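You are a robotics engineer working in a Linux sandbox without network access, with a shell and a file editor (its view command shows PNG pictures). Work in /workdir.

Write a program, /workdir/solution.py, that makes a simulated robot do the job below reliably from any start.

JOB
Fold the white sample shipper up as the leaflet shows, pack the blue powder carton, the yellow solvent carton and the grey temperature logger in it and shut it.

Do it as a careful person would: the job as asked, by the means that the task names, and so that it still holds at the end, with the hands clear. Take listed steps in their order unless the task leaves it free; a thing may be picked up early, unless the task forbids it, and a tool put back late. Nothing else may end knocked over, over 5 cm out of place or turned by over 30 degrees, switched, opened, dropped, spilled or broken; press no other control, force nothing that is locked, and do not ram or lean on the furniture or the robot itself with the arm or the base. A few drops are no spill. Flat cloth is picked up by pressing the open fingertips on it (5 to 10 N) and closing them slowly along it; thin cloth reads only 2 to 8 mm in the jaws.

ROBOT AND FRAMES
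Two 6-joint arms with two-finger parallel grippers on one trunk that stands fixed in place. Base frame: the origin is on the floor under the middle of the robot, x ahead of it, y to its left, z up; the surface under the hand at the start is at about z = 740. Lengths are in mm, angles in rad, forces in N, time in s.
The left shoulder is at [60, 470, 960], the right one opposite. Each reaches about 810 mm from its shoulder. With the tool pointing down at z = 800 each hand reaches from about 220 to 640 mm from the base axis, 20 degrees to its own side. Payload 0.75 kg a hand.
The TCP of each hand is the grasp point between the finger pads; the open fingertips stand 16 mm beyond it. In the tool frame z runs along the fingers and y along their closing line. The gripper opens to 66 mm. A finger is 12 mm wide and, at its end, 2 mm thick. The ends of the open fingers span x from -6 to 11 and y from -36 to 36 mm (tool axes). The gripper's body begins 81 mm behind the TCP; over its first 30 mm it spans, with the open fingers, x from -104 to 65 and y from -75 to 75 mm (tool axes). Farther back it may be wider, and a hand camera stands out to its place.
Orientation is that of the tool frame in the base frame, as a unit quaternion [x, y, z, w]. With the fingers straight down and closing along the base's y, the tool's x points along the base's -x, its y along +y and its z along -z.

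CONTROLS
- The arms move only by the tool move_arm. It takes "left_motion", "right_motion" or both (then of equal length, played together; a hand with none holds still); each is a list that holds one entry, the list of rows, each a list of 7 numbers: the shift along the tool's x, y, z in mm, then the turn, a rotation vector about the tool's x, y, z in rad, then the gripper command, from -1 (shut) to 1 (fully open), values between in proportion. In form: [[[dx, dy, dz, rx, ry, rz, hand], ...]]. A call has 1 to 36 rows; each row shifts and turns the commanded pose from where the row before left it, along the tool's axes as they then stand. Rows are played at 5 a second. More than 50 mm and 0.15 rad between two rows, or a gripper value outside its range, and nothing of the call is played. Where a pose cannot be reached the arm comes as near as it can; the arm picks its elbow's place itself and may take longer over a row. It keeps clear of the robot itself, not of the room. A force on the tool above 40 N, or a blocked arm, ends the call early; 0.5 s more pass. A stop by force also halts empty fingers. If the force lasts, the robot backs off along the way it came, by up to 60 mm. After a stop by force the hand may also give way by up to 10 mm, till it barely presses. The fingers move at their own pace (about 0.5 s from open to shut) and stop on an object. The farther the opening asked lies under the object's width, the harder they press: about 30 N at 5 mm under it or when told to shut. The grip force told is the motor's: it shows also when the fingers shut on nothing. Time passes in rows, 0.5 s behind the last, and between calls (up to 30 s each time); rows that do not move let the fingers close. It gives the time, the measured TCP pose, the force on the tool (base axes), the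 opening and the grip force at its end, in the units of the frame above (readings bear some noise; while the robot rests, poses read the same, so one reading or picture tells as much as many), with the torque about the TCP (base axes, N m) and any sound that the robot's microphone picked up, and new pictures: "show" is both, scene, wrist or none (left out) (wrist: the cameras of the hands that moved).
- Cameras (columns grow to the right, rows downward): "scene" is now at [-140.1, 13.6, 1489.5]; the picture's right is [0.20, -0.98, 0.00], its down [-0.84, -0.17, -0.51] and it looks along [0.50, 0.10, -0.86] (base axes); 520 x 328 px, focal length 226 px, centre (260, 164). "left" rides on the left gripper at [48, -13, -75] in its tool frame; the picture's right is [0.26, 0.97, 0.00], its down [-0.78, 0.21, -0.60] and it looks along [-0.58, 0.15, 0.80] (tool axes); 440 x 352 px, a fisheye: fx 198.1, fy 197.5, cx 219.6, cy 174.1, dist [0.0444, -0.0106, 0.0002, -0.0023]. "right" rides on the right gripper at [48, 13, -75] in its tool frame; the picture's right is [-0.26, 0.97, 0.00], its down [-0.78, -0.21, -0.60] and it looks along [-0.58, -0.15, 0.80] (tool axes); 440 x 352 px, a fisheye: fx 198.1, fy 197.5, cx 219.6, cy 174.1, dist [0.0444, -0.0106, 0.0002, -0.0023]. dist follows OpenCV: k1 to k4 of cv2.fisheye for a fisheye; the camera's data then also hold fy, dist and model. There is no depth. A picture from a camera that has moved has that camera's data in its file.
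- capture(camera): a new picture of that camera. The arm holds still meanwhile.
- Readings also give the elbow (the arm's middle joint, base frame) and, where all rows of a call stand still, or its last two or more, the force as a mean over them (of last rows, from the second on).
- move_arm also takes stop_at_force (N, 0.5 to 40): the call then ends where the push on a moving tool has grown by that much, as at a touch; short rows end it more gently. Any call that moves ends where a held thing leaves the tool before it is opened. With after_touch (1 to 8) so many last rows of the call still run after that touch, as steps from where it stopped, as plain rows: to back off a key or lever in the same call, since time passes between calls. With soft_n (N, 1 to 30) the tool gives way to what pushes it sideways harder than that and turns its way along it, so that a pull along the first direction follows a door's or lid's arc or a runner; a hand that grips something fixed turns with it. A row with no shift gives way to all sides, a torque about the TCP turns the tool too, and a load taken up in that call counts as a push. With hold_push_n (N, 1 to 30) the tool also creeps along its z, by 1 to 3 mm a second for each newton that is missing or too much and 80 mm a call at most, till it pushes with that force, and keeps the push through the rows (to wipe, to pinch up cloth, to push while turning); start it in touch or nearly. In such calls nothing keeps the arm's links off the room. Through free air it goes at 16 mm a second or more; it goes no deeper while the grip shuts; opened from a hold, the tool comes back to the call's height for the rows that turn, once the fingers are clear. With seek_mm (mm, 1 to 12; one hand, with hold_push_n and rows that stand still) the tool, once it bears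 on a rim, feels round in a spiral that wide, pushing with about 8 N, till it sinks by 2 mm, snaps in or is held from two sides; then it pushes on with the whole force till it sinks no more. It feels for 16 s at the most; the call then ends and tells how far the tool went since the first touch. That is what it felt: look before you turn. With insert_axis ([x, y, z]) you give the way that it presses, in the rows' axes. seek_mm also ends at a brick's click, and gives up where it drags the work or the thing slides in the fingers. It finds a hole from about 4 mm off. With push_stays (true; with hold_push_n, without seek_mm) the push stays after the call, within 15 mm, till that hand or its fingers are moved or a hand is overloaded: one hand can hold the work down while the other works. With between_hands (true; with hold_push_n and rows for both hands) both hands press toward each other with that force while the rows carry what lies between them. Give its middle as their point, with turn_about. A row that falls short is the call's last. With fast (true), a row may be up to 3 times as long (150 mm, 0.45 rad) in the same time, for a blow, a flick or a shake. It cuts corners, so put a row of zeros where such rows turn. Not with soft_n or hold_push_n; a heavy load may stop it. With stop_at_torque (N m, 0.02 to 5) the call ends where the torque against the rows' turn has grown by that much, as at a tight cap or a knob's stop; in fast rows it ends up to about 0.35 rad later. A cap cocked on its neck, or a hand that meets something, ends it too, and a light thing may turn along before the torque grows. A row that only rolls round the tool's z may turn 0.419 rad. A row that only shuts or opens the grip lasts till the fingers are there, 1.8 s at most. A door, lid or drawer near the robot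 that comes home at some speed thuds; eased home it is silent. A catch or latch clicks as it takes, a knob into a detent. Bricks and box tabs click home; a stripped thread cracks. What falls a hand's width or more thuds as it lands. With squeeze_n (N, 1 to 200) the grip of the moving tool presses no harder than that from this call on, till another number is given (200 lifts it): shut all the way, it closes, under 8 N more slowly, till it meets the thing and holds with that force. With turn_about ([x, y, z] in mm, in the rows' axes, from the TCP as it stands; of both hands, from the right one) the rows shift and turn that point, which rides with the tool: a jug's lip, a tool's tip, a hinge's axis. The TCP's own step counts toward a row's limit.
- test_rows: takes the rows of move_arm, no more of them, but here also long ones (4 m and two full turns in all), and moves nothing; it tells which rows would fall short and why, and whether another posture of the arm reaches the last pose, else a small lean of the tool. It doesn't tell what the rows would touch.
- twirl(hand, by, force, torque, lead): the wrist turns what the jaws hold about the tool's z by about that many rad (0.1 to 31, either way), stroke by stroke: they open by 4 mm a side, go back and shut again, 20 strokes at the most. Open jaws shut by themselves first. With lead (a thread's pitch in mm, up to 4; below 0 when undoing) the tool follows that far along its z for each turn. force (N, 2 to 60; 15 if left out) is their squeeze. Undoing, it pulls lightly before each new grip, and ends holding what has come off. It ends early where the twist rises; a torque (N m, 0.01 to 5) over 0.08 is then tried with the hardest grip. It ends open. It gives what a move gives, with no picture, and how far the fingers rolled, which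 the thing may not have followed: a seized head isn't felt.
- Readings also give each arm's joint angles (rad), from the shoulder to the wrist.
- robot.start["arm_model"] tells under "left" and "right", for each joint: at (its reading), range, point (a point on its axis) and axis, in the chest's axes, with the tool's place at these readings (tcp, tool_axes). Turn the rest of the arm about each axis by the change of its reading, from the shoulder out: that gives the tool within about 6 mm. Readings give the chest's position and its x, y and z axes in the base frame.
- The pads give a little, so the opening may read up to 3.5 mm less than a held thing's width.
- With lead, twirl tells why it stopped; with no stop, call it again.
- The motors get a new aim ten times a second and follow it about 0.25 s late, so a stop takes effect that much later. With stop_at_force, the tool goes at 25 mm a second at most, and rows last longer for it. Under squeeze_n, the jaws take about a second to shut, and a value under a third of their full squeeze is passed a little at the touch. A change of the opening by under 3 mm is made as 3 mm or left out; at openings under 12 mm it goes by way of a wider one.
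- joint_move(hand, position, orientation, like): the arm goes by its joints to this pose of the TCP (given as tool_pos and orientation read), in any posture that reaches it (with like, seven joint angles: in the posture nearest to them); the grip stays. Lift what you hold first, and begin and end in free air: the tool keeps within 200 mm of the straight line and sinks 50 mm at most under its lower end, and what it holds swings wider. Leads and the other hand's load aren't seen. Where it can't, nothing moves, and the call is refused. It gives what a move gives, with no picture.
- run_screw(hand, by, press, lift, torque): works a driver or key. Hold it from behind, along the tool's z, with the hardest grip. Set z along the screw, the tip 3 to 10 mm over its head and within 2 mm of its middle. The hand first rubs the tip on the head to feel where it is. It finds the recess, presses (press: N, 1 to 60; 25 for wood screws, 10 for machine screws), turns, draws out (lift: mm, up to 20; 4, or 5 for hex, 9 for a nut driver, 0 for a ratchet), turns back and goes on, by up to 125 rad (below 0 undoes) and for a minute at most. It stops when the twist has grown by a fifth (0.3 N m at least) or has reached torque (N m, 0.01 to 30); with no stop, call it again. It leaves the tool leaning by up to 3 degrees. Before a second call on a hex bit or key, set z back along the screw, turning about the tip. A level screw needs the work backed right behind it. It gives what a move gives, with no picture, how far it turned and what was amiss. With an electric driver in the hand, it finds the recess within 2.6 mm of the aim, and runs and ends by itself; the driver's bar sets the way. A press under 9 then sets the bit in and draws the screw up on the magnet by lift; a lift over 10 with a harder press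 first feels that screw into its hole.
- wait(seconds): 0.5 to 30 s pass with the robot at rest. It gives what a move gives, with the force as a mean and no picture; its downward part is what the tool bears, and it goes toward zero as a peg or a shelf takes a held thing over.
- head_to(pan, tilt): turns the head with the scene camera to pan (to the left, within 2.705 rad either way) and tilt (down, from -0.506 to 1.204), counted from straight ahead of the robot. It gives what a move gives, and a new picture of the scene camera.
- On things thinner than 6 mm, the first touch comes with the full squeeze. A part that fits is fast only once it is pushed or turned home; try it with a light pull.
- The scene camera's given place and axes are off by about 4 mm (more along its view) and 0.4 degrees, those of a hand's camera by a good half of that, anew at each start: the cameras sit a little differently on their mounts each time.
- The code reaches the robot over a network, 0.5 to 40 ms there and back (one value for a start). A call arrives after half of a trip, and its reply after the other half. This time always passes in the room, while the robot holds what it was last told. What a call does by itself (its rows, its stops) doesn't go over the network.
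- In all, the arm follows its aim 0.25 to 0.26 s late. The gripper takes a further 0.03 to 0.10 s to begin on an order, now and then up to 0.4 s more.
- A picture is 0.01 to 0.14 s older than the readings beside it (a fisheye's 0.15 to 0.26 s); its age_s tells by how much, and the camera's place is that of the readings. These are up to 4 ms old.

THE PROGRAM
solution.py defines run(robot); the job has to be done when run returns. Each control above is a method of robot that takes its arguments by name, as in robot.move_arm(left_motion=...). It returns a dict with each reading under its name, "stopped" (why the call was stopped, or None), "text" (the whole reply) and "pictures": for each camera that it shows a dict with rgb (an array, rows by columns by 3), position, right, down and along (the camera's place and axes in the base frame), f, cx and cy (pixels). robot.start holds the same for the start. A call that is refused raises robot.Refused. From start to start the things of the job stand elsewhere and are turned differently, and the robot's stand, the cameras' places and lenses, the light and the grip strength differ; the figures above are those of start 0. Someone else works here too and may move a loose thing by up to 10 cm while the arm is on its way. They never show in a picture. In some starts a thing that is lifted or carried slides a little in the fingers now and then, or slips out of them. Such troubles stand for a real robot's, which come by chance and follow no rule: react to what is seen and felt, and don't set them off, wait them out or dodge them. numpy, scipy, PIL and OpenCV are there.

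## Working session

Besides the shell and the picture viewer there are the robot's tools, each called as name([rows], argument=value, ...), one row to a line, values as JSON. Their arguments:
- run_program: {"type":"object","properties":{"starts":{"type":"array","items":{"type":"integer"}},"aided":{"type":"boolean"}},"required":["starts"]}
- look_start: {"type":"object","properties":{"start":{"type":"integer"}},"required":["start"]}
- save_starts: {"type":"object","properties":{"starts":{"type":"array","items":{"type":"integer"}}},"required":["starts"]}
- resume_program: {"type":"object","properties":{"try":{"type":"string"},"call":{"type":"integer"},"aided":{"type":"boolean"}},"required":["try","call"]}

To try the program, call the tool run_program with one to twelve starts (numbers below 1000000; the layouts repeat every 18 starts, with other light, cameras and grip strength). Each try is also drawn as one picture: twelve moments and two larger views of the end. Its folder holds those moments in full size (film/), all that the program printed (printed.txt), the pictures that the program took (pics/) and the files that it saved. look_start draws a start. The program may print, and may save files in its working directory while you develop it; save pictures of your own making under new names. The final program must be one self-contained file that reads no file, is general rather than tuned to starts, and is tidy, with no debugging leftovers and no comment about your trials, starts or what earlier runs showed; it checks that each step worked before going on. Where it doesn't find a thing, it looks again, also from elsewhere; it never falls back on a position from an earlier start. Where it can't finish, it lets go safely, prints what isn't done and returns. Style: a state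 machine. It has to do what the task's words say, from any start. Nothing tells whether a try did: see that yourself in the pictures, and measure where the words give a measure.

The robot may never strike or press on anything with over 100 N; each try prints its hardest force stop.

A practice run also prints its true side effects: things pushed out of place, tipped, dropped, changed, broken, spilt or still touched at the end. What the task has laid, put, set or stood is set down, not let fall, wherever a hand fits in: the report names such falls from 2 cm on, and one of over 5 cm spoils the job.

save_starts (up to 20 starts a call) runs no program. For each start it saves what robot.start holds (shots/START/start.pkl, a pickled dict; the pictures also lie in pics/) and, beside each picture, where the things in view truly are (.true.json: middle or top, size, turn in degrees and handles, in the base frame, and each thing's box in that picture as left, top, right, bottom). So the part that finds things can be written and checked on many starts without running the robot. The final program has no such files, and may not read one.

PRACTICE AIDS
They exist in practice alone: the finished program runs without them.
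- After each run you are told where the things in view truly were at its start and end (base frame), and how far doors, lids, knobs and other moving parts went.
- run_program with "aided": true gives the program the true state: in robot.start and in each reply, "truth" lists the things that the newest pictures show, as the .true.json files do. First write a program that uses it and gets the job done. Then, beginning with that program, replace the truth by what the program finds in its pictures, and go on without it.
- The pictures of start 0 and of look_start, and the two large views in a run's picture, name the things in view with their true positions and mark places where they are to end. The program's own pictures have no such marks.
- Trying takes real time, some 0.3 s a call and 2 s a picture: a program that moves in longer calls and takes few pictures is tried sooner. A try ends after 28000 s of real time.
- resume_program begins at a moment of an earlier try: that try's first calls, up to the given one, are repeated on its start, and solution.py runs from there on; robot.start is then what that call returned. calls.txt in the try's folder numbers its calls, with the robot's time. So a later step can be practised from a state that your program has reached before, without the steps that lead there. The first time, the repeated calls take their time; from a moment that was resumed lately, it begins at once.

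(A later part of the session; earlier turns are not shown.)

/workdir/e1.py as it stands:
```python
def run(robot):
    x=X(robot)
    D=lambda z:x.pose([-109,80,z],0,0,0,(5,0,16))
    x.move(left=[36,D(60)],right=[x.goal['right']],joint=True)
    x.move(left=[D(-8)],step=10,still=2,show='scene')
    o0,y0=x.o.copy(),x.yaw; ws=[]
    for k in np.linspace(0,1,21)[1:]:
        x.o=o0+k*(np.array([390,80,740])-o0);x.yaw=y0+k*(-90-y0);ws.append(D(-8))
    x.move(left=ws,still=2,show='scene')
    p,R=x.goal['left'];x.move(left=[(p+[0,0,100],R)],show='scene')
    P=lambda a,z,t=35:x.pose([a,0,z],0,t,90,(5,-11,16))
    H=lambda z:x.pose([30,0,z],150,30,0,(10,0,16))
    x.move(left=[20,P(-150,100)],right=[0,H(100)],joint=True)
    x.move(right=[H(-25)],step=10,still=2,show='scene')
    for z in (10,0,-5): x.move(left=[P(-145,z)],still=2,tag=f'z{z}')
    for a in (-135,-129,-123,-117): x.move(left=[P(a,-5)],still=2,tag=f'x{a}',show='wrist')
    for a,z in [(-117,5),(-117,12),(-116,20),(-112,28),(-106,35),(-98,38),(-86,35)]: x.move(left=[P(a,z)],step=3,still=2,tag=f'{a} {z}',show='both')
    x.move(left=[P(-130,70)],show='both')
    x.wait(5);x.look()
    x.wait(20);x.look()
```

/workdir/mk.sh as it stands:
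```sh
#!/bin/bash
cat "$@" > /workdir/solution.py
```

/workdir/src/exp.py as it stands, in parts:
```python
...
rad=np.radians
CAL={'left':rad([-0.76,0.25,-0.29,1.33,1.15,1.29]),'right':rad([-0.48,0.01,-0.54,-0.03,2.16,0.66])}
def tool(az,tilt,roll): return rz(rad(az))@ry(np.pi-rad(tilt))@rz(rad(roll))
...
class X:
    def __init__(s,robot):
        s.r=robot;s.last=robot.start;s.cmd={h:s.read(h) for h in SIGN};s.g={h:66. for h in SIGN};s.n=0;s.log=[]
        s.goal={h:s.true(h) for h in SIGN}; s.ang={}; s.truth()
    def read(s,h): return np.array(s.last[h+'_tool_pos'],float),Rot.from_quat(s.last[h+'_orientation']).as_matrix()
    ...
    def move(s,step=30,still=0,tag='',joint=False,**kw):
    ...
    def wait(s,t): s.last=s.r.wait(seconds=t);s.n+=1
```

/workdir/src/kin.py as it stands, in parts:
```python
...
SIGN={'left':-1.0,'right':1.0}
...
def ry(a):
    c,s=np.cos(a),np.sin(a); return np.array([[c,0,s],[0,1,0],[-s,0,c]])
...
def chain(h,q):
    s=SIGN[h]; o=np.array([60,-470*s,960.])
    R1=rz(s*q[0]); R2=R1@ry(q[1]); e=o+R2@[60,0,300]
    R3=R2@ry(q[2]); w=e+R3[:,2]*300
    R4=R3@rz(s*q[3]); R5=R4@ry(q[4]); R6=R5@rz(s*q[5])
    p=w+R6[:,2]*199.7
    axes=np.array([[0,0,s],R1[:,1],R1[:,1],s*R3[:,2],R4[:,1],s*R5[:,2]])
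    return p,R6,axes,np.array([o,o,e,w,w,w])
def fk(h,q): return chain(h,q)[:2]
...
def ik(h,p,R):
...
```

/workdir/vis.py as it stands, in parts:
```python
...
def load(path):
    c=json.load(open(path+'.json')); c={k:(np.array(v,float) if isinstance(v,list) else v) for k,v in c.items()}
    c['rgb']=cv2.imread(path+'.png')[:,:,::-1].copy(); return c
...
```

run_program(starts=[2], aided=true)

```text
start 2: the program crashed; ended at 11 s after 4 calls; force stops 0; side effects: none; picture: runs/008_start2/film.png
truly, at the start (base frame, mm): white sample shipper middle [431.0, 125.0, 741.0], turned -23.0 degrees; blue powder carton middle [351.0, -355.0, 755.0], turned -36.0 degrees; white sample shipper inside top [432.0, 127.0, 743.0], turned -23.0 degrees; yellow solvent carton middle [403.0, -133.0, 755.0], turned 165.0 degrees; grey temperature logger middle [309.0, -78.0, 749.0], turned -129.0 degrees; white sample shipper left front ear middle [300.0, 91.0, 741.0], turned to -0.0 degrees (shut 90.0, open 0.0); white sample shipper left side middle [332.0, 167.0, 741.0], turned to 0.0 degrees (shut 90.0, open 0.0); white sample shipper front wall middle [400.0, 51.0, 741.0], turned to -0.0 degrees (shut 90.0, open 0.0); white sample shipper wall top middle [390.0, 28.0, 741.0], turned to -0.0 degrees (shut 90.0, open 0.0); white sample shipper inner wall middle [381.0, 5.0, 741.0], turned to 0.0 degrees (shut 90.0, open 0.0); white sample shipper left back ear middle [363.0, 241.0, 741.0], turned to 0.0 degrees (shut 90.0, open 0.0); white sample shipper back wall middle [463.0, 200.0, 741.0], turned to -0.0 degrees (shut 90.0, open 0.0); white sample shipper right front ear middle [499.0, 7.0, 741.0], turned to -0.0 degrees (shut 90.0, open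 0.0); white sample shipper right side middle [531.0, 83.0, 741.0], turned to 0.0 degrees (shut 90.0, open 0.0); white sample shipper left lid wing middle [403.0, 310.0, 741.0], turned to 0.0 degrees (shut 90.0, open 0.0); white sample shipper lid middle [492.0, 269.0, 741.0], turned to -0.0 degrees (shut 90.0, open 0.0)
truly, at the end (base frame, mm): white sample shipper middle [422.0, 68.0, 742.0], turned -73.0 degrees; blue powder carton middle [351.0, -355.0, 755.0], turned -36.0 degrees; white sample shipper inside top [424.0, 68.0, 743.0], turned -73.0 degrees; yellow solvent carton middle [403.0, -133.0, 755.0], turned 165.0 degrees; grey temperature logger middle [299.0, -86.0, 749.0], turned -119.0 degrees; white sample shipper left back ear middle [468.0, 195.0, 742.0], turned to -0.0 degrees (shut 90.0, open 0.0); white sample shipper left side middle [391.0, 171.0, 742.0], turned to -0.0 degrees (shut 90.0, open 0.0); white sample shipper left lid wing middle [546.0, 208.0, 742.0], turned to 0.0 degrees (shut 90.0, open 0.0); white sample shipper back wall middle [500.0, 92.0, 742.0], turned to 0.0 degrees (shut 90.0, open 0.0); white sample shipper lid middle [572.0, 114.0, 742.0], turned to -0.0 degrees (shut 90.0, open 0.0); white sample shipper left front ear middle [312.0, 147.0, 742.0], turned to 0.0 degrees (shut 90.0, open 0.0); white sample shipper lid flap middle [640.0, 134.0, 742.0], turned to 0.0 degrees (shut 90.0, open 0.0); white sample shipper front wall middle [345.0, 44.0, 742.0], turned to 0.0 degrees (shut 90.0, open 0.0); white sample shipper wall top middle [321.0, 37.0, 742.0], turned to -0.0 degrees (shut 90.0, open 0.0); white sample shipper right back ear middle [530.0, -12.0, 742.0], turned to 0.1 degrees (shut 90.0, open 0.0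); white sample shipper right lid wing middle [603.0, 21.0, 742.0], turned to 0.0 degrees (shut 90.0, open 0.0)
truly, parts that move: white sample shipper left front ear turns from 90 (shut) to 0 (open) degrees: -0 at the start, -0 to -0 on the way, 0 at the end; white sample shipper left side turns from 90 (shut) to 0 (open) degrees: 0 at the start, 0 to 0 on the way, -0 at the end; white sample shipper front wall turns from 90 (shut) to 0 (open) degrees: -0 at the start, -0 to -0 on the way, 0 at the end; white sample shipper wall top turns from 90 (shut) to 0 (open) degrees: -0 at the start, -0 to -0 on the way, -0 at the end; white sample shipper inner wall turns from 90 (shut) to 0 (open) degrees: 0 at the start, 0 to 0 on the way, 0 at the end; white sample shipper left back ear turns from 90 (shut) to 0 (open) degrees: 0 at the start, -0.1 to 0 on the way, -0 at the end; white sample shipper back wall turns from 90 (shut) to 0 (open) degrees: -0 at the start, -0 to -0 on the way, 0 at the end; white sample shipper right front ear turns from 90 (shut) to 0 (open) degrees: -0 at the start, -0 to -0 on the way, -0 at the end
1   l err[ 2.4 -5.5  4.8] F[ 4.4 -1.1  2.4] w35.9 r err[-0.   0.1  0. ] F[-0.6 -1.4 -1. ] w65.9 
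2   l err[ 4.2 -3.6  9.8] F[-0.5 -0.1 14.1] w36.3 box [432. 125.] -23.0 (742.0, 0) 
3   l err[1.5 1.8 9.6] F[-11.9  -7.4   9.3] w36.3 box [424.  67.] -73.0 (742.0, 0) 
4   l err[ -3.4  -4.2 -16.9] F[-1.5 -2.5 -6.8] w35.9 box [422.  68.] -73.0 (742.0, 0) 
Traceback (most recent call last):
  File "solution.py", line 108, in run
    x.move(left=[20,P(-150,100)],right=[0,H(100)],joint=True)
    ~~~~~~^^^^^^^^^^^^^^^^^^^^^^^^^^^^^^^^^^^^^^^^^^^^^^^^^^^
  File "solution.py", line 76, in move
    assert q is not None and (q-CAL[h]>LO).all() and (q-CAL[h]<HI).all(),(h,p,q)
           ^^^^^^^^^^^^^^^^^^^^^^^^^^^^^^^^^^^^^^^^^^^^^^^^^^^^^^^^^^^^^
AssertionError: ('left', array([373.3, 210.1, 859.4]), array([0.5, 0.2, 2.2, 1. , 0.5, 3.1]))
```

```bash
cd /workdir; sed -i 's/t,90,(5,-11,16))/t,-90,(5,11,16))/; s/x.pose(\[30,0,z\],150,30,0/x.pose([30,0,z],130,30,0/' e1.py; ./mk.sh src/kin.py src/exp.py e1.py
```

```text
(no output)
```

run_program(starts=[2], aided=true)

```text
start 2: the program ran to its end; ended at 66 s after 25 calls; force stops 1, the hardest at 40 N; side effects: shipper is still touched; picture: runs/009_start2/film.png
truly, at the start (base frame, mm): white sample shipper middle [431.0, 125.0, 741.0], turned -23.0 degrees; blue powder carton middle [351.0, -355.0, 755.0], turned -36.0 degrees; white sample shipper inside top [432.0, 127.0, 743.0], turned -23.0 degrees; yellow solvent carton middle [403.0, -133.0, 755.0], turned 165.0 degrees; grey temperature logger middle [309.0, -78.0, 749.0], turned -129.0 degrees; white sample shipper left front ear middle [300.0, 91.0, 741.0], turned to -0.0 degrees (shut 90.0, open 0.0); white sample shipper left side middle [332.0, 167.0, 741.0], turned to 0.0 degrees (shut 90.0, open 0.0); white sample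 shipper front wall middle [400.0, 51.0, 741.0], turned to -0.0 degrees (shut 90.0, open 0.0); white sample shipper wall top middle [390.0, 28.0, 741.0], turned to -0.0 degrees (shut 90.0, open 0.0); white sample shipper inner wall middle [381.0, 5.0, 741.0], turned to 0.0 degrees (shut 90.0, open 0.0); white sample shipper left back ear middle [363.0, 241.0, 741.0], turned to 0.0 degrees (shut 90.0, open 0.0); white sample shipper back wall middle [463.0, 200.0, 741.0], turned to -0.0 degrees (shut 90.0, open 0.0); white sample shipper right front ear middle [499.0, 7.0, 741.0], turned to -0.0 degrees (shut 90.0, open 0.0); white sample shipper right side middle [531.0, 83.0, 741.0], turned to 0.0 degrees (shut 90.0, open 0.0); white sample shipper left lid wing middle [403.0, 310.0, 741.0], turned to 0.0 degrees (shut 90.0, open 0.0); white sample shipper lid middle [492.0, 269.0, 741.0], turned to -0.0 degrees (shut 90.0, open 0.0)
truly, at the end (base frame, mm): white sample shipper middle [445.0, 64.0, 741.0], turned -75.0 degrees; blue powder carton middle [351.0, -355.0, 755.0], turned -36.0 degrees; white sample shipper inside top [446.0, 64.0, 743.0], turned -75.0 degrees; yellow solvent carton middle [403.0, -133.0, 755.0], turned 165.0 degrees; grey temperature logger middle [300.0, -86.0, 749.0], turned -119.0 degrees; white sample shipper back wall middle [523.0, 84.0, 742.0], turned to 0.2 degrees (shut 90.0, open 0.0); white sample shipper right side middle [472.0, -41.0, 742.0], turned to 0.4 degrees (shut 90.0, open 0.0); white sample shipper front wall middle [367.0, 44.0, 742.0], turned to 0.4 degrees (shut 90.0, open 0.0); white sample shipper left side middle [418.0, 168.0, 745.0], turned to 10.3 degrees (shut 90.0, open 0.0); white sample shipper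 wall top middle [343.0, 37.0, 742.0], turned to 0.0 degrees (shut 90.0, open 0.0); white sample shipper right back ear middle [549.0, -20.0, 742.0], turned to 0.3 degrees (shut 90.0, open 0.0); white sample shipper left back ear middle [495.0, 188.0, 745.0], turned to 0.2 degrees (shut 90.0, open 0.0); white sample shipper right front ear middle [392.0, -61.0, 742.0], turned to 0.1 degrees (shut 90.0, open 0.0); white sample shipper left front ear middle [338.0, 147.0, 745.0], turned to 0.1 degrees (shut 90.0, open 0.0); white sample shipper inner wall middle [319.0, 31.0, 742.0], turned to 0.0 degrees (shut 90.0, open 0.0); white sample shipper lid middle [596.0, 103.0, 742.0], turned to -0.2 degrees (shut 90.0, open 0.0)
truly, parts that move: white sample shipper left front ear turns from 90 (shut) to 0 (open) degrees: -0 at the start, -0 to 0.1 on the way, 0.1 at the end; white sample shipper left side turns from 90 (shut) to 0 (open) degrees: 0 at the start, 0 to 27.4 on the way, 10.3 at the end; white sample shipper front wall turns from 90 (shut) to 0 (open) degrees: -0 at the start, -0 to 0.4 on the way, 0.4 at the end; white sample shipper wall top turns from 90 (shut) to 0 (open) degrees: -0 at the start, -0 to -0 on the way, 0 at the end; white sample shipper inner wall turns from 90 (shut) to 0 (open) degrees: 0 at the start, 0 to 0 on the way, 0 at the end; white sample shipper left back ear turns from 90 (shut) to 0 (open) degrees: 0 at the start, -0.1 to 0.3 on the way, 0.2 at the end; white sample shipper back wall turns from 90 (shut) to 0 (open) degrees: -0 at the start, -0 to 0.2 on the way, 0.2 at the end; white sample shipper right front ear turns from 90 (shut) to 0 (open) degrees: -0 at the start, -0 to 0.1 on the way, 0.1 at the end
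1   l err[ 3.  -6.   5.5] F[ 4.1 -1.   2.8] w35.9 r err[-0.   0.1  0. ] F[-0.6 -1.4 -1. ] w65.9 
2   l err[ 4.4 -3.5  9.7] F[-0.1  0.5 14.1] w36.3 box [432. 125.] -23.0 (742.0, 0) 
3   l err[1.3 1.5 9.5] F[-13.2  -8.6   9.6] w36.3 box [423.  68.] -74.0 (742.0, 0) 
4   l err[ -3.2  -4.1 -17.3] F[-1.3 -2.5 -6.9] w35.9 box [422.  68.] -74.0 (741.0, 0) 
5   l err[ 2.2 -1.4 -5.4] F[ 8.   8.  -4.4] w20.0 r err[1.8 0.2 1.7] F[  9.6 -11.4   0.9] w0.0 
6   r err[-5.1  9.  28.3] F[ 10.6 -14.5  20.2] w0.0 box [427.  76.] -74.0 (741.0, 0) 
7 z10  l err[ 3.3 -1.   6.5] F[-2.8 -2.7  5.3] w20.0 
8 z0  l err[ 2.2 -1.9  5.4] F[-4.5 -4.7  3.6] w20.0 
9 z-5  l err[ 1.7 -2.2  5.5] F[-4.5 -3.5  5.6] w20.0 
10 x-135  l err[ 0.4 -2.3  5.9] F[-4.9 -4.2  4.6] w20.0 box [428.  77.] -74.0 (741.0, 0) 
11 x-129  l err[-0.9 -2.1  4.6] F[-6.9 -5.6  5.7] w20.0 box [428.  77.] -74.0 (741.0, 0) 
12 x-123  l err[-5.3 -0.1  4.6] F[-19.   -8.9  14.4] w20.7 box [428.  76.] -74.0 (741.0, 0) 
13 x-117  l err[-7.6  3.8  4.8] F[-25.3  -8.4  16.5] w21.1 box [433.  73.] -74.0 (741.0, 0) 
14 -117 5  l err[-10.2   0.9  -4.4] F[-18.7  -2.6   4.5] w21.8 box [434.  72.] -75.0 (741.0, 0) LS=1
15 -117 12  l err[-11.1  -1.6 -10.2] F[-14.7  -3.9  -0.8] w21.8 box [434.  72.] -75.0 (741.0, 0) LS=2
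16 -116 20  l err[-12.4  -3.  -17.9] F[-9.6 -1.6 -6.9] w21.1 box [434.  72.] -75.0 (741.0, 0) LS=2
17 -112 28  l err[-15.2  -2.6 -20.3] F[-13.8  -1.5  -6.6] w21.8 box [434.  72.] -75.0 (741.0, 0) LS=8
18 -106 35  l err[-17.2  -0.4 -20.9] F[-17.2  -2.5  -5.9] w21.8 box [437.  70.] -75.0 (741.0, 0) LS=17
19 -98 38  l err[-18.5   3.1 -16.8] F[-24.2  -3.9   1.2] w22.2 box [442.  66.] -75.0 (741.0, 0) LS=27
STOP stopped in row 4 (right hand): the force on the tool passed its limit at 40 N (the readings are from after the stop); the commanded pose is now the measured one
20 -86 35  l err[-27.9   2.   -8. ] F[ 3.4  4.3 -0.3] w20.0 stops so far: 1, the hardest at 40 N stopped in row 4 (right hand): the force on the tool passed its limit at 40 N (the readings are from after the stop); the commanded pose is now the measured one box [445.  64.] -75.0 (741.0, 0) LS=10
21   l err[-30.6   1.8 -16.2] F[ 6.6  6.5 -7.1] w20.0 stops so far: 1, the hardest at 40 N box [445.  64.] -75.0 (741.0, 0) LS=10
23  box [445.  64.] -75.0 (741.0, 0) LS=10
25  box [445.  64.] -75.0 (741.0, 0) LS=10
```

```bash
cd /workdir
cat > e2.py <<'E'
def run(robot):
    x=X(robot); rng=np.random.default_rng(1)
    for h in SIGN: CAL[h]*=0
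    x.goal={h:x.read(h) for h in SIGN}
    D=[]
    for i in range(14):
        base={}
        for h in SIGN:
            s=-SIGN[h]
            while True:
                p=np.array([rng.uniform(330,520),s*rng.uniform(150,300),rng.uniform(850,900)])
                R=tool(-s*rng.uniform(0,110),rng.uniform(0,35),rng.uniform(-90,90)); q=ik(h,p,R)
                if q is not None and abs(q[5])<2.6 and abs(q[3])<1.4 and q[4]>.5: break
            base[h]=[(p,R)]
        x.move(joint=True,**base)
        D.append((dict(x.cmd),x.last,0))
        qb={h:ik(h,*base[h][0]) for h in SIGN}
        for k in range(5):
            x.move(joint=True,step=6,**{h:[fk(h,qb[h]+rad(rng.choice([-1,1],6)*rng.uniform(0.3,2.6,6)))] for h in SIGN})
            D.append((dict(x.cmd),x.last,0))
            if k%2==0:
                x.wait(1);D.append((dict(x.cmd),x.last,1))
    pickle.dump((robot.start,D),open('log.pkl','wb'))
    print('\n'*3000)
E
./mk.sh src/kin.py src/exp.py e2.py; sed -i "s/s.ang={}; s.truth()/s.ang={}; s.yaw=0; s.truth()/" src/exp.py; ./mk.sh src/kin.py src/exp.py e2.py; sed -i "s/print('\\\\n'\*3000)/print('.'+' '*3000+'.')/" solution.py; tail -2 solution.py
```

```text
    pickle.dump((robot.start,D),open('log.pkl','wb'))
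    print('.'+' '*3000+'.')
```

run_program(starts=[2,13], aided=true)

```text
start 2: the program ran to its end; ended at 242 s after 126 calls; force stops 0; side effects: none; picture: runs/010_start2/film.png
truly, at the start (base frame, mm): white sample shipper middle [431.0, 125.0, 741.0], turned -23.0 degrees; blue powder carton middle [351.0, -355.0, 755.0], turned -36.0 degrees; white sample shipper inside top [432.0, 127.0, 743.0], turned -23.0 degrees; yellow solvent carton middle [403.0, -133.0, 755.0], turned 165.0 degrees; grey temperature logger middle [309.0, -78.0, 749.0], turned -129.0 degrees; white sample shipper left front ear middle [300.0, 91.0, 741.0], turned to -0.0 degrees (shut 90.0, open 0.0); white sample shipper left side middle [332.0, 167.0, 741.0], turned to 0.0 degrees (shut 90.0, open 0.0); white sample shipper front wall middle [400.0, 51.0, 741.0], turned to -0.0 degrees (shut 90.0, open 0.0); white sample shipper wall top middle [390.0, 28.0, 741.0], turned to -0.0 degrees (shut 90.0, open 0.0); white sample shipper inner wall middle [381.0, 5.0, 741.0], turned to 0.0 degrees (shut 90.0, open 0.0); white sample shipper left back ear middle [363.0, 241.0, 741.0], turned to 0.0 degrees (shut 90.0, open 0.0); white sample shipper back wall middle [463.0, 200.0, 741.0], turned to -0.0 degrees (shut 90.0, open 0.0); white sample shipper right front ear middle [499.0, 7.0, 741.0], turned to -0.0 degrees (shut 90.0, open 0.0); white sample shipper right side middle [531.0, 83.0, 741.0], turned to 0.0 degrees (shut 90.0, open 0.0); white sample shipper left lid wing middle [403.0, 310.0, 741.0], turned to 0.0 degrees (shut 90.0, open 0.0); white sample shipper lid middle [492.0, 269.0, 741.0], turned to -0.0 degrees (shut 90.0, open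 0.0)
truly, at the end (base frame, mm): white sample shipper middle [431.0, 125.0, 741.0], turned -23.0 degrees; blue powder carton middle [351.0, -355.0, 755.0], turned -36.0 degrees; white sample shipper inside top [432.0, 127.0, 743.0], turned -23.0 degrees; yellow solvent carton middle [403.0, -133.0, 755.0], turned 165.0 degrees; grey temperature logger middle [309.0, -78.0, 749.0], turned -129.0 degrees; white sample shipper back wall middle [463.0, 200.0, 741.0], turned to -0.0 degrees (shut 90.0, open 0.0); white sample shipper left back ear middle [363.0, 241.0, 741.0], turned to 0.0 degrees (shut 90.0, open 0.0); white sample shipper lid middle [492.0, 269.0, 741.0], turned to -0.0 degrees (shut 90.0, open 0.0); white sample shipper left side middle [332.0, 167.0, 741.0], turned to 0.0 degrees (shut 90.0, open 0.0); white sample shipper left lid wing middle [403.0, 310.0, 741.0], turned to 0.0 degrees (shut 90.0, open 0.0); white sample shipper right back ear middle [562.0, 157.0, 741.0], turned to 0.0 degrees (shut 90.0, open 0.0); white sample shipper right side middle [531.0, 83.0, 741.0], turned to 0.0 degrees (shut 90.0, open 0.0); white sample shipper front wall middle [400.0, 51.0, 741.0], turned to -0.0 degrees (shut 90.0, open 0.0); white sample shipper right lid wing middle [583.0, 234.0, 741.0], turned to 0.0 degrees (shut 90.0, open 0.0); white sample shipper lid flap middle [520.0, 335.0, 741.0], turned to 0.0 degrees (shut 90.0, open 0.0); white sample shipper wall top middle [390.0, 28.0, 741.0], turned to -0.0 degrees (shut 90.0, open 0.0)
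truly, parts that move: white sample shipper left front ear turns from 90 (shut) to 0 (open) degrees: -0 at the start, -0 to -0 on the way, -0 at the end; white sample shipper left side turns from 90 (shut) to 0 (open) degrees: 0 at the start, 0 to 0 on the way, 0 at the end; white sample shipper front wall turns from 90 (shut) to 0 (open) degrees: -0 at the start, -0 to -0 on the way, -0 at the end; white sample shipper wall top turns from 90 (shut) to 0 (open) degrees: -0 at the start, -0 to -0 on the way, -0 at the end; white sample shipper inner wall turns from 90 (shut) to 0 (open) degrees: 0 at the start, 0 to 0 on the way, 0 at the end; white sample shipper left back ear turns from 90 (shut) to 0 (open) degrees: 0 at the start, 0 to 0 on the way, 0 at the end; white sample shipper back wall turns from 90 (shut) to 0 (open) degrees: -0 at the start, -0 to -0 on the way, -0 at the end; white sample shipper right front ear turns from 90 (shut) to 0 (open) degrees: -0 at the start, -0 to -0 on the way, -0 at the end
                                                                                                                                                                                                                                                                                                                                                                                                                                                                                                                                                                                                                                                                                                                                                                                                                                                                                                                                                                                                                                                                                                                                                                                                                                                                                                                                                                                                                     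                                                                                                                                                                                                                                                                                                                                                                                                                                                                                                                                                                                                                                                                                                                                                                                                                                                                                                                                                                                                                                                                                                                                                                             .

start 13: the program ran to its end; ended at 243 s after 126 calls; force stops 0; side effects: none; picture: runs/010_start13/film.png
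truly, at the start (base frame, mm): white sample shipper middle [561.0, 250.0, 741.0], turned 0.0 degrees; blue powder carton middle [521.0, -51.0, 755.0], turned 76.0 degrees; white sample shipper inside top [561.0, 252.0, 743.0], turned 0.0 degrees; yellow solvent carton middle [375.0, 153.0, 755.0], turned -8.0 degrees; grey temperature logger middle [401.0, -36.0, 749.0], turned -91.0 degrees; white sample shipper left back ear middle [453.0, 331.0, 741.0], turned to 0.0 degrees (shut 90.0, open 0.0); white sample shipper left side middle [453.0, 251.0, 741.0], turned to 0.0 degrees (shut 90.0, open 0.0); white sample shipper left lid wing middle [464.0, 410.0, 741.0], turned to 0.0 degrees (shut 90.0, open 0.0); white sample shipper back wall middle [561.0, 331.0, 741.0], turned to -0.0 degrees (shut 90.0, open 0.0); white sample shipper left front ear middle [452.0, 168.0, 741.0], turned to -0.0 degrees (shut 90.0, open 0.0); white sample shipper lid middle [562.0, 407.0, 741.0], turned to -0.0 degrees (shut 90.0, open 0.0); white sample shipper lid flap middle [562.0, 478.0, 741.0], turned to 0.0 degrees (shut 90.0, open 0.0); white sample shipper front wall middle [560.0, 170.0, 741.0], turned to -0.0 degrees (shut 90.0, open 0.0); white sample shipper wall top middle [560.0, 145.0, 741.0], turned to -0.0 degrees (shut 90.0, open 0.0); white sample shipper inner wall middle [560.0, 120.0, 741.0], turned to 0.0 degrees (shut 90.0, open 0.0); white sample shipper right back ear middle [669.0, 330.0, 741.0], turned to 0.0 degrees (shut 90.0, open 0.0)
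truly, at the end (base frame, mm): white sample shipper middle [561.0, 250.0, 741.0], turned 0.0 degrees; blue powder carton middle [521.0, -51.0, 755.0], turned 76.0 degrees; white sample shipper inside top [561.0, 252.0, 743.0], turned 0.0 degrees; yellow solvent carton middle [375.0, 153.0, 755.0], turned -8.0 degrees; grey temperature logger middle [401.0, -36.0, 749.0], turned -91.0 degrees; white sample shipper left front ear middle [452.0, 168.0, 741.0], turned to -0.0 degrees (shut 90.0, open 0.0); white sample shipper left side middle [453.0, 251.0, 741.0], turned to 0.0 degrees (shut 90.0, open 0.0); white sample shipper front wall middle [560.0, 170.0, 741.0], turned to -0.0 degrees (shut 90.0, open 0.0); white sample shipper wall top middle [560.0, 145.0, 741.0], turned to -0.0 degrees (shut 90.0, open 0.0); white sample shipper inner wall middle [560.0, 120.0, 741.0], turned to 0.0 degrees (shut 90.0, open 0.0); white sample shipper left back ear middle [453.0, 331.0, 741.0], turned to 0.0 degrees (shut 90.0, open 0.0); white sample shipper back wall middle [561.0, 331.0, 741.0], turned to -0.0 degrees (shut 90.0, open 0.0); white sample shipper right front ear middle [668.0, 167.0, 741.0], turned to -0.0 degrees (shut 90.0, open 0.0); white sample shipper left lid wing middle [464.0, 410.0, 741.0], turned to 0.0 degrees (shut 90.0, open 0.0); white sample shipper right side middle [669.0, 250.0, 741.0], turned to 0.0 degrees (shut 90.0, open 0.0); white sample shipper lid middle [562.0, 407.0, 741.0], turned to -0.0 degrees (shut 90.0, open 0.0)
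truly, parts that move: white sample shipper left back ear turns from 90 (shut) to 0 (open) degrees: 0 at the start, 0 to 0 on the way, 0 at the end; white sample shipper left side turns from 90 (shut) to 0 (open) degrees: 0 at the start, 0 to 0 on the way, 0 at the end; white sample shipper left lid wing turns from 90 (shut) to 0 (open) degrees: 0 at the start, 0 to 0 on the way, 0 at the end; white sample shipper back wall turns from 90 (shut) to 0 (open) degrees: -0 at the start, -0 to -0 on the way, -0 at the end; white sample shipper left front ear turns from 90 (shut) to 0 (open) degrees: -0 at the start, -0 to -0 on the way, -0 at the end; white sample shipper lid turns from 90 (shut) to 0 (open) degrees: -0 at the start, -0 to -0 on the way, -0 at the end; white sample shipper lid flap turns from 90 (shut) to 0 (open) degrees: 0 at the start, 0 to 0 on the way, 0 at the end; white sample shipper front wall turns from 90 (shut) to 0 (open) degrees: -0 at the start, -0 to -0 on the way, -0 at the end
                                                                                                                                                                                                                                                                                                                                                                                                                                                                                                                                                                                                                                                                                                                                                                                                                                                                                                                                                                                                                                                                                                                                                                                                                                                                                                                                                                                                                                  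                                                                                                                                                                                                                                                                                                                                                                                                                                                                                                                                                                                                                                                                                                                                                                                                                                                                                                                                                                                                                                                                                                                                                                .
```

```bash
cd /workdir; cat > fric.py <<'E'
import sys;sys.path.insert(0,'src')
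from kin import *
import pickle,cv2
np.set_printoptions(precision=2,suppress=True,linewidth=200)
def grav(h,q):
    p,R,a,oo=chain(h,q); pts=[(1,(oo[1]+oo[2])/2,.8),(2,(oo[2]+oo[3])/2,.7),(5,oo[3]+R[:,2]*70,.9)]
    return np.array([sum(m*np.cross(c-oo[j],[0,0,-9.81])@a[j] for k,c,m in pts if k>=j) for j in range(6)])/1000
def rd(r,h): return ik(h,np.array(r[h+'_tool_pos']),Rot.from_quat(r[h+'_orientation']).as_matrix())
img=np.full((4*200,6*300,3),255,np.uint8);row=0
for run in ('010_start2','010_start13'):
  st,D=pickle.load(open(f'runs/{run}/log.pkl','rb'))
  for h in SIGN:
    qp=rd(st,h);X=[];cr=[]
    for cmd,r,w in D:
        q=rd(r,h);qc=ik(h,*cmd[h])
        if w: cr.append(np.degrees(q-qp))
        else: X.append((np.degrees(q-qp),np.degrees(q-qc),grav(h,q)))
        qp=q
    X=np.array(X);print(run,h,'creep rms',np.sqrt((np.array(cr)**2).mean(0)))
    for j in range(6):
        d,e,g=X[:,0,j],X[:,1,j],X[:,2,j];m=(abs(d)>.3)&(abs(d)<5)
        A=np.c_[np.ones(m.sum()),-np.sign(d[m]),g[m]-g.mean(),-np.sign(d[m])*(abs(g[m])-abs(g).mean())];c=np.linalg.solve(A.T@A+np.eye(4)*.01,A.T@e[m])
        print('  j',j,'bias,fric,g,fg',c,'rms',(A@c-e[m]).std().round(2),'gmean',g.mean().round(1),g.std().round(1))
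        cv2.line(img,(j*300,row*200+100),(j*300+290,row*200+100),(200,200,200));cv2.line(img,(j*300+150,row*200),(j*300+150,row*200+190),(200,200,200))
        for a,b in zip(d,e): cv2.circle(img,(int(j*300+150+np.clip(a,-4.6,4.6)*30),int(row*200+100-b*40)),2,(0,0,200),-1)
    row+=1
cv2.imwrite('tmp/a.png',img)
E
python3 fric.py
```

```text
010_start2 left creep rms [0.04 0.06 0.1  0.09 0.09 0.12]
  j 0 bias,fric,g,fg [-0.06  0.09  0.    0.  ] rms 0.12 gmean 0.0 0.0
  j 1 bias,fric,g,fg [0.25 1.07 0.25 0.09] rms 0.13 gmean 6.2 1.0
  j 2 bias,fric,g,fg [ 0.02  0.42 -0.22 -0.03] rms 0.21 gmean 3.2 0.2
  j 3 bias,fric,g,fg [0.57 0.14 0.42 0.23] rms 0.28 gmean -0.1 0.1
  j 4 bias,fric,g,fg [ 0.28  0.11  0.22 -0.26] rms 0.21 gmean 0.1 0.1
  j 5 bias,fric,g,fg [-0.32  0.01  0.    0.  ] rms 0.3 gmean -0.0 0.0
010_start2 right creep rms [0.05 0.06 0.12 0.11 0.12 0.13]
  j 0 bias,fric,g,fg [0.02 0.12 0.   0.  ] rms 0.1 gmean 0.0 0.0
  j 1 bias,fric,g,fg [0.43 1.02 0.2  0.12] rms 0.14 gmean 6.4 0.9
  j 2 bias,fric,g,fg [-0.09  0.4  -0.41 -0.11] rms 0.24 gmean 3.3 0.2
  j 3 bias,fric,g,fg [ 0.27  0.09 -0.21 -0.71] rms 0.28 gmean 0.0 0.1
  j 4 bias,fric,g,fg [ 0.22  0.24  0.78 -0.16] rms 0.24 gmean 0.1 0.1
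  j 5 bias,fric,g,fg [-0.09  0.11  0.   -0.  ] rms 0.29 gmean 0.0 0.0
010_start13 left creep rms [0.05 0.06 0.12 0.17 0.1  0.16]
  j 0 bias,fric,g,fg [0.02 0.16 0.   0.  ] rms 0.11 gmean 0.0 0.0
  j 1 bias,fric,g,fg [0.47 1.03 0.2  0.09] rms 0.13 gmean 6.2 1.0
  j 2 bias,fric,g,fg [-0.16  0.41 -0.17 -0.11] rms 0.16 gmean 3.2 0.2
  j 3 bias,fric,g,fg [-0.3   0.15 -0.4  -0.03] rms 0.29 gmean -0.1 0.1
  j 4 bias,fric,g,fg [ 0.26  0.22  0.41 -0.24] rms 0.19 gmean 0.1 0.1
  j 5 bias,fric,g,fg [ 0.17  0.01 -0.   -0.  ] rms 0.31 gmean -0.0 0.0
010_start13 right creep rms [0.04 0.06 0.1  0.11 0.15 0.12]
  j 0 bias,fric,g,fg [-0.05  0.13  0.    0.  ] rms 0.09 gmean 0.0 0.0
  j 1 bias,fric,g,fg [0.37 1.1  0.19 0.11] rms 0.11 gmean 6.4 0.9
  j 2 bias,fric,g,fg [-0.02  0.36 -0.47  0.08] rms 0.22 gmean 3.3 0.2
  j 3 bias,fric,g,fg [0.54 0.11 0.11 0.3 ] rms 0.31 gmean 0.0 0.1
  j 4 bias,fric,g,fg [0.11 0.15 0.4  0.22] rms 0.28 gmean 0.1 0.1
  j 5 bias,fric,g,fg [-0.4   0.22 -0.   -0.  ] rms 0.34 gmean 0.0 0.0
```

View /workdir/tmp/a.png

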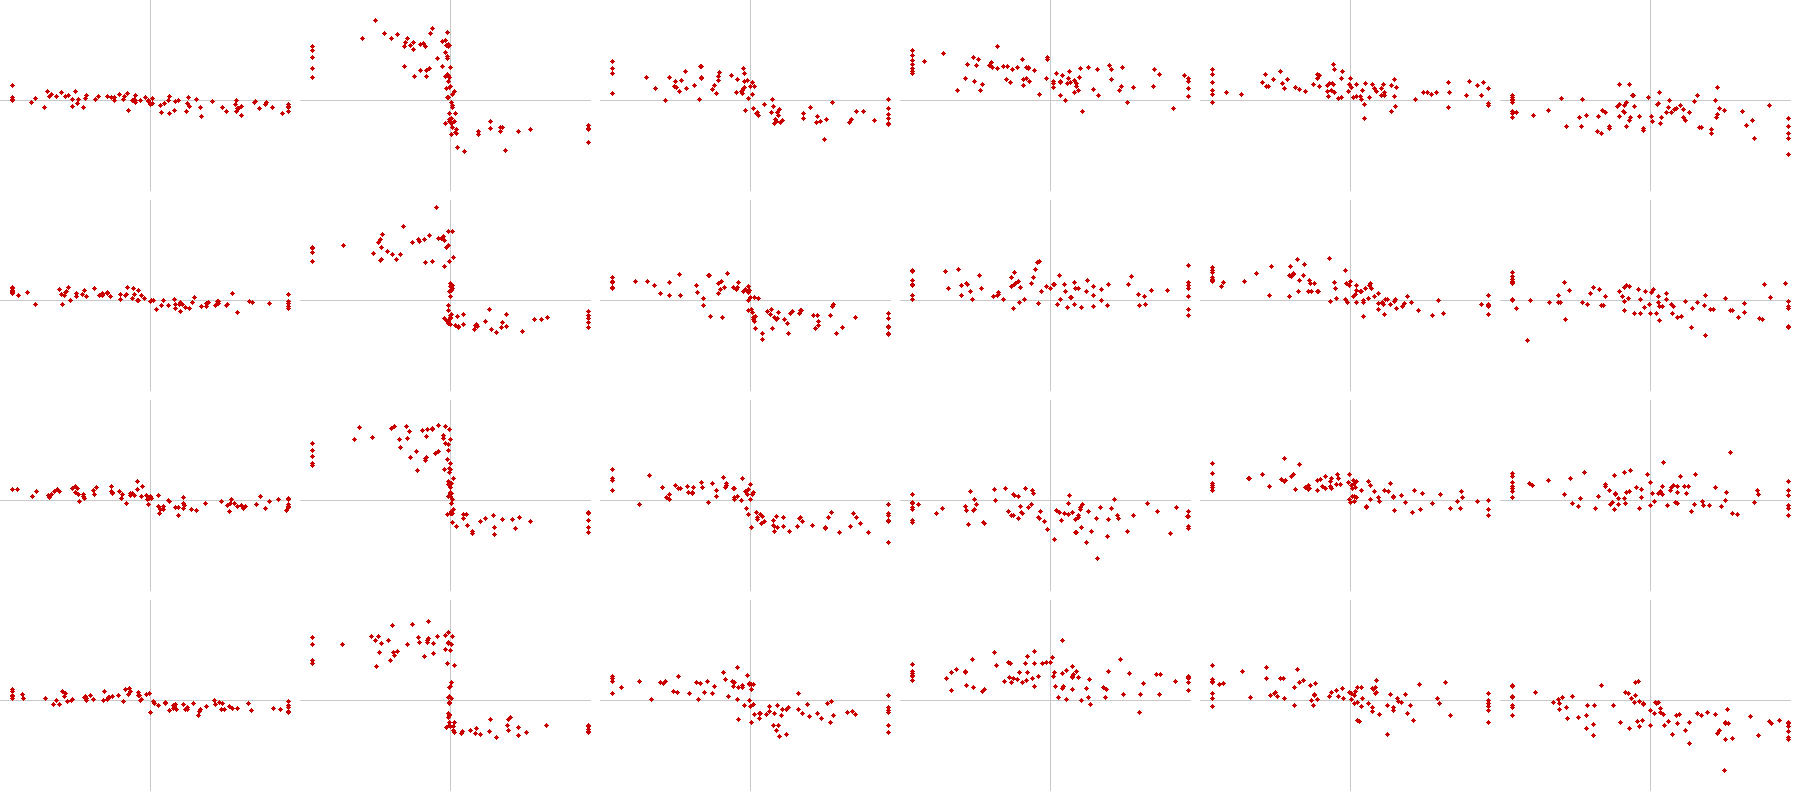

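```bash
cd /workdir; cat > fric2.py <<'E'
exec(open('fric.py').read().split('img=')[0])
from scipy.optimize import least_squares
for run in ('010_start2','010_start13'):
  st,D=pickle.load(open(f'runs/{run}/log.pkl','rb'))
  for h in SIGN:
    qp=rd(st,h);X=[]
    p0=np.array(st[h+'_tool_pos']);R0=Rot.from_quat(st[h+'_orientation']).as_matrix()
    for cmd,r,w in D:
        q=rd(r,h)
        if not w: X.append((q,np.degrees(q-qp),cmd[h],grav(h,q)))
        qp=q
    d=np.array([x[1] for x in X]);g=np.array([x[3] for x in X])
    def res(x,show=False):
        dR=Rot.from_rotvec(np.radians(x[3:6])).as_matrix()
        e=np.degrees([q-ik(h,p0+x[:3]+dR@(c[0]-p0),dR@c[1]) for q,_,c,_ in X]);out=[]
        for j in range(6):
            m=(abs(d[:,j])>.3)
            A=np.c_[-np.sign(d[m,j]),g[m,j],-np.sign(d[m,j])*abs(g[m,j]),-np.clip(d[m,j],-3,3)]
            if j==1: A=np.c_[A,np.ones(m.sum())]
            c=np.linalg.solve(A.T@A+np.eye(A.shape[1])*.01,A.T@e[m,j]);out.append(A@c-e[m,j])
            if show: print('   j',j,c,out[-1].std().round(2))
        return np.concatenate(out)
    x=least_squares(res,np.zeros(6)).x
    print(run,h,x,'down would be',np.degrees(Rot.from_matrix(ry(np.pi)@R0.T).as_rotvec()));res(x,True)
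E
python3 fric2.py
```

```text
010_start2 left [-0.48  0.14  9.29 -0.92 -0.56  0.02] down would be [-0.57 -0.46  0.11]
   j 0 [0.05 0.   0.   0.03] 0.11
   j 1 [ 0.41  0.21  0.1   0.03 -0.12] 0.14
   j 2 [0.38 0.05 0.   0.02] 0.21
   j 3 [0.03 1.   0.38 0.04] 0.22
   j 4 [ 0.18  0.76 -0.28 -0.02] 0.2
   j 5 [-0.04  0.    0.    0.06] 0.28
010_start2 right [ 0.63  0.99  6.89  0.7  -0.64 -0.04] down would be [ 0.57 -0.46 -0.11]
   j 0 [0.12 0.   0.   0.  ] 0.1
   j 1 [ 0.24  0.19  0.12 -0.01 -0.14] 0.13
   j 2 [0.26 0.08 0.02 0.04] 0.24
   j 3 [ 0.08  0.67 -0.34  0.02] 0.23
   j 4 [ 0.11  0.96 -0.09  0.09] 0.21
   j 5 [ 0.08  0.   -0.    0.04] 0.29
010_start13 left [ 0.2  -0.13  7.82 -0.41 -0.98 -0.  ] down would be [-0.23 -0.57 -0.  ]
   j 0 [ 0.19  0.    0.   -0.01] 0.1
   j 1 [ 0.4   0.17  0.1  -0.01  0.33] 0.15
   j 2 [0.16 0.07 0.07 0.02] 0.19
   j 3 [ 0.16  0.87 -0.17 -0.02] 0.2
   j 4 [ 0.15  0.2  -0.42  0.06] 0.19
   j 5 [-0.1  -0.   -0.    0.08] 0.26
010_start13 right [-0.34 -0.3   9.51  0.94 -0.69  0.04] down would be [ 0.57 -0.46 -0.11]
   j 0 [ 0.15  0.    0.   -0.01] 0.09
   j 1 [0.36 0.18 0.12 0.01 0.1 ] 0.12
   j 2 [-0.37  0.06  0.21  0.  ] 0.24
   j 3 [0.07 1.22 0.27 0.01] 0.18
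   j 4 [0.01 0.58 0.48 0.06] 0.25
   j 5 [ 0.07  0.   -0.    0.08] 0.26
```

```bash
cd /workdir
cat > e3.py <<'E'
def run(robot):
    x=X(robot); rng=np.random.default_rng(2)
    for h in SIGN:
        CAL[h]*=0
        p=np.array([350,-250*SIGN[h],950.])
        x.last=robot.joint_move(hand=h,position=list(p),orientation=[0,1,0,0]); x.cmd[h]=x.goal[h]=(p,ry(np.pi))
        print(x.last['text'][:300])
    D=[]
    for i in range(22):
        base={}
        for h in SIGN:
            s=-SIGN[h]
            while True:
                p=np.array([rng.uniform(330,540),s*rng.uniform(120,300),rng.uniform(800,860)])
                R=tool(-s*rng.uniform(0,110),rng.uniform(0,35),rng.uniform(-90,90)); q=ik(h,p,R)
                if q is not None and abs(q[5])<2.6 and abs(q[3])<1.4 and q[4]>.5 and q[2]>.5: break
            base[h]=[(p,R)]
        x.move(joint=True,**base)
        D.append((dict(x.cmd),x.last,0))
        qb={h:ik(h,*base[h][0]) for h in SIGN};sg=rng.choice([-1,1],6)
        for k in range(4):
            if k!=2: sg=-sg
            x.move(joint=True,step=8,still=2,**{h:[fk(h,qb[h]+rad(sg*(1.3+(k==2))))] for h in SIGN})
            D.append((dict(x.cmd),x.last,0))
    pickle.dump((robot.start,D),open('log.pkl','wb'))
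    robot.head_to(pan=2.,tilt=0)
    print(('.'*70+'\n')*50)
E
./mk.sh src/kin.py src/exp.py e3.py
```

```text
(no output)
```

run_program(starts=[13])

```text
start 13: the program ran to its end; ended at 244 s after 113 calls; force stops 0; side effects: none; picture: runs/011_start13/film.png
truly, at the start (base frame, mm): white sample shipper middle [561.0, 250.0, 741.0], turned 0.0 degrees; blue powder carton middle [521.0, -51.0, 755.0], turned 76.0 degrees; white sample shipper inside top [561.0, 252.0, 743.0], turned 0.0 degrees; yellow solvent carton middle [375.0, 153.0, 755.0], turned -8.0 degrees; grey temperature logger middle [401.0, -36.0, 749.0], turned -91.0 degrees; white sample shipper left back ear middle [453.0, 331.0, 741.0], turned to 0.0 degrees (shut 90.0, open 0.0); white sample shipper left side middle [453.0, 251.0, 741.0], turned to 0.0 degrees (shut 90.0, open 0.0); white sample shipper left lid wing middle [464.0, 410.0, 741.0], turned to 0.0 degrees (shut 90.0, open 0.0); white sample shipper back wall middle [561.0, 331.0, 741.0], turned to -0.0 degrees (shut 90.0, open 0.0); white sample shipper left front ear middle [452.0, 168.0, 741.0], turned to -0.0 degrees (shut 90.0, open 0.0); white sample shipper lid middle [562.0, 407.0, 741.0], turned to -0.0 degrees (shut 90.0, open 0.0); white sample shipper lid flap middle [562.0, 478.0, 741.0], turned to 0.0 degrees (shut 90.0, open 0.0); white sample shipper front wall middle [560.0, 170.0, 741.0], turned to -0.0 degrees (shut 90.0, open 0.0); white sample shipper wall top middle [560.0, 145.0, 741.0], turned to -0.0 degrees (shut 90.0, open 0.0); white sample shipper inner wall middle [560.0, 120.0, 741.0], turned to 0.0 degrees (shut 90.0, open 0.0); white sample shipper right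 back ear middle [669.0, 330.0, 741.0], turned to 0.0 degrees (shut 90.0, open 0.0)
truly, at the end (base frame, mm): white sample shipper middle [561.0, 250.0, 741.0], turned 0.0 degrees; blue powder carton middle [521.0, -51.0, 755.0], turned 76.0 degrees; white sample shipper inside top [561.0, 252.0, 743.0], turned 0.0 degrees; yellow solvent carton middle [376.0, 149.0, 755.0], turned -3.0 degrees; grey temperature logger middle [401.0, -36.0, 749.0], turned -91.0 degrees; white sample shipper left front ear middle [452.0, 168.0, 741.0], turned to -0.0 degrees (shut 90.0, open 0.0); white sample shipper left side middle [453.0, 251.0, 741.0], turned to 0.0 degrees (shut 90.0, open 0.0); white sample shipper left back ear middle [453.0, 331.0, 741.0], turned to 0.0 degrees (shut 90.0, open 0.0); white sample shipper front wall middle [560.0, 170.0, 741.0], turned to -0.0 degrees (shut 90.0, open 0.0); white sample shipper wall top middle [560.0, 145.0, 741.0], turned to -0.0 degrees (shut 90.0, open 0.0); white sample shipper inner wall middle [560.0, 120.0, 741.0], turned to 0.0 degrees (shut 90.0, open 0.0); white sample shipper back wall middle [561.0, 331.0, 741.0], turned to -0.0 degrees (shut 90.0, open 0.0); white sample shipper left lid wing middle [464.0, 410.0, 741.0], turned to 0.0 degrees (shut 90.0, open 0.0); white sample shipper right front ear middle [668.0, 167.0, 741.0], turned to -0.0 degrees (shut 90.0, open 0.0); white sample shipper lid middle [562.0, 407.0, 741.0], turned to -0.0 degrees (shut 90.0, open 0.0); white sample shipper right side middle [669.0, 250.0, 741.0], turned to 0.0 degrees (shut 90.0, open 0.0)
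truly, parts that move: white sample shipper left back ear turns from 90 (shut) to 0 (open) degrees: 0 at the start, 0 to 0 on the way, 0 at the end; white sample shipper left side turns from 90 (shut) to 0 (open) degrees: 0 at the start, 0 to 0 on the way, 0 at the end; white sample shipper left lid wing turns from 90 (shut) to 0 (open) degrees: 0 at the start, 0 to 0 on the way, 0 at the end; white sample shipper back wall turns from 90 (shut) to 0 (open) degrees: -0 at the start, -0 to -0 on the way, -0 at the end; white sample shipper left front ear turns from 90 (shut) to 0 (open) degrees: -0 at the start, -0 to -0 on the way, -0 at the end; white sample shipper lid turns from 90 (shut) to 0 (open) degrees: -0 at the start, -0 to -0 on the way, -0 at the end; white sample shipper lid flap turns from 90 (shut) to 0 (open) degrees: 0 at the start, 0 to 0 on the way, 0 at the end; white sample shipper front wall turns from 90 (shut) to 0 (open) degrees: -0 at the start, -0 to -0 on the way, -0 at the end
.............
......................................................................
......................................................................
......................................................................
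......................................................................
......................................................................
......................................................................
......................................................................
......................................................................
......................................................................
......................................................................
......................................................................
......................................................................
......................................................................
......................................................................
......................................................................
......................................................................
......................................................................
......................................................................
......................................................................
......................................................................
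......................................................................
......................................................................
......................................................................
......................................................................
......................................................................
......................................................................
......................................................................
......................................................................
......................................................................
......................................................................
......................................................................
......................................................................
......................................................................
......................................................................
......................................................................
```

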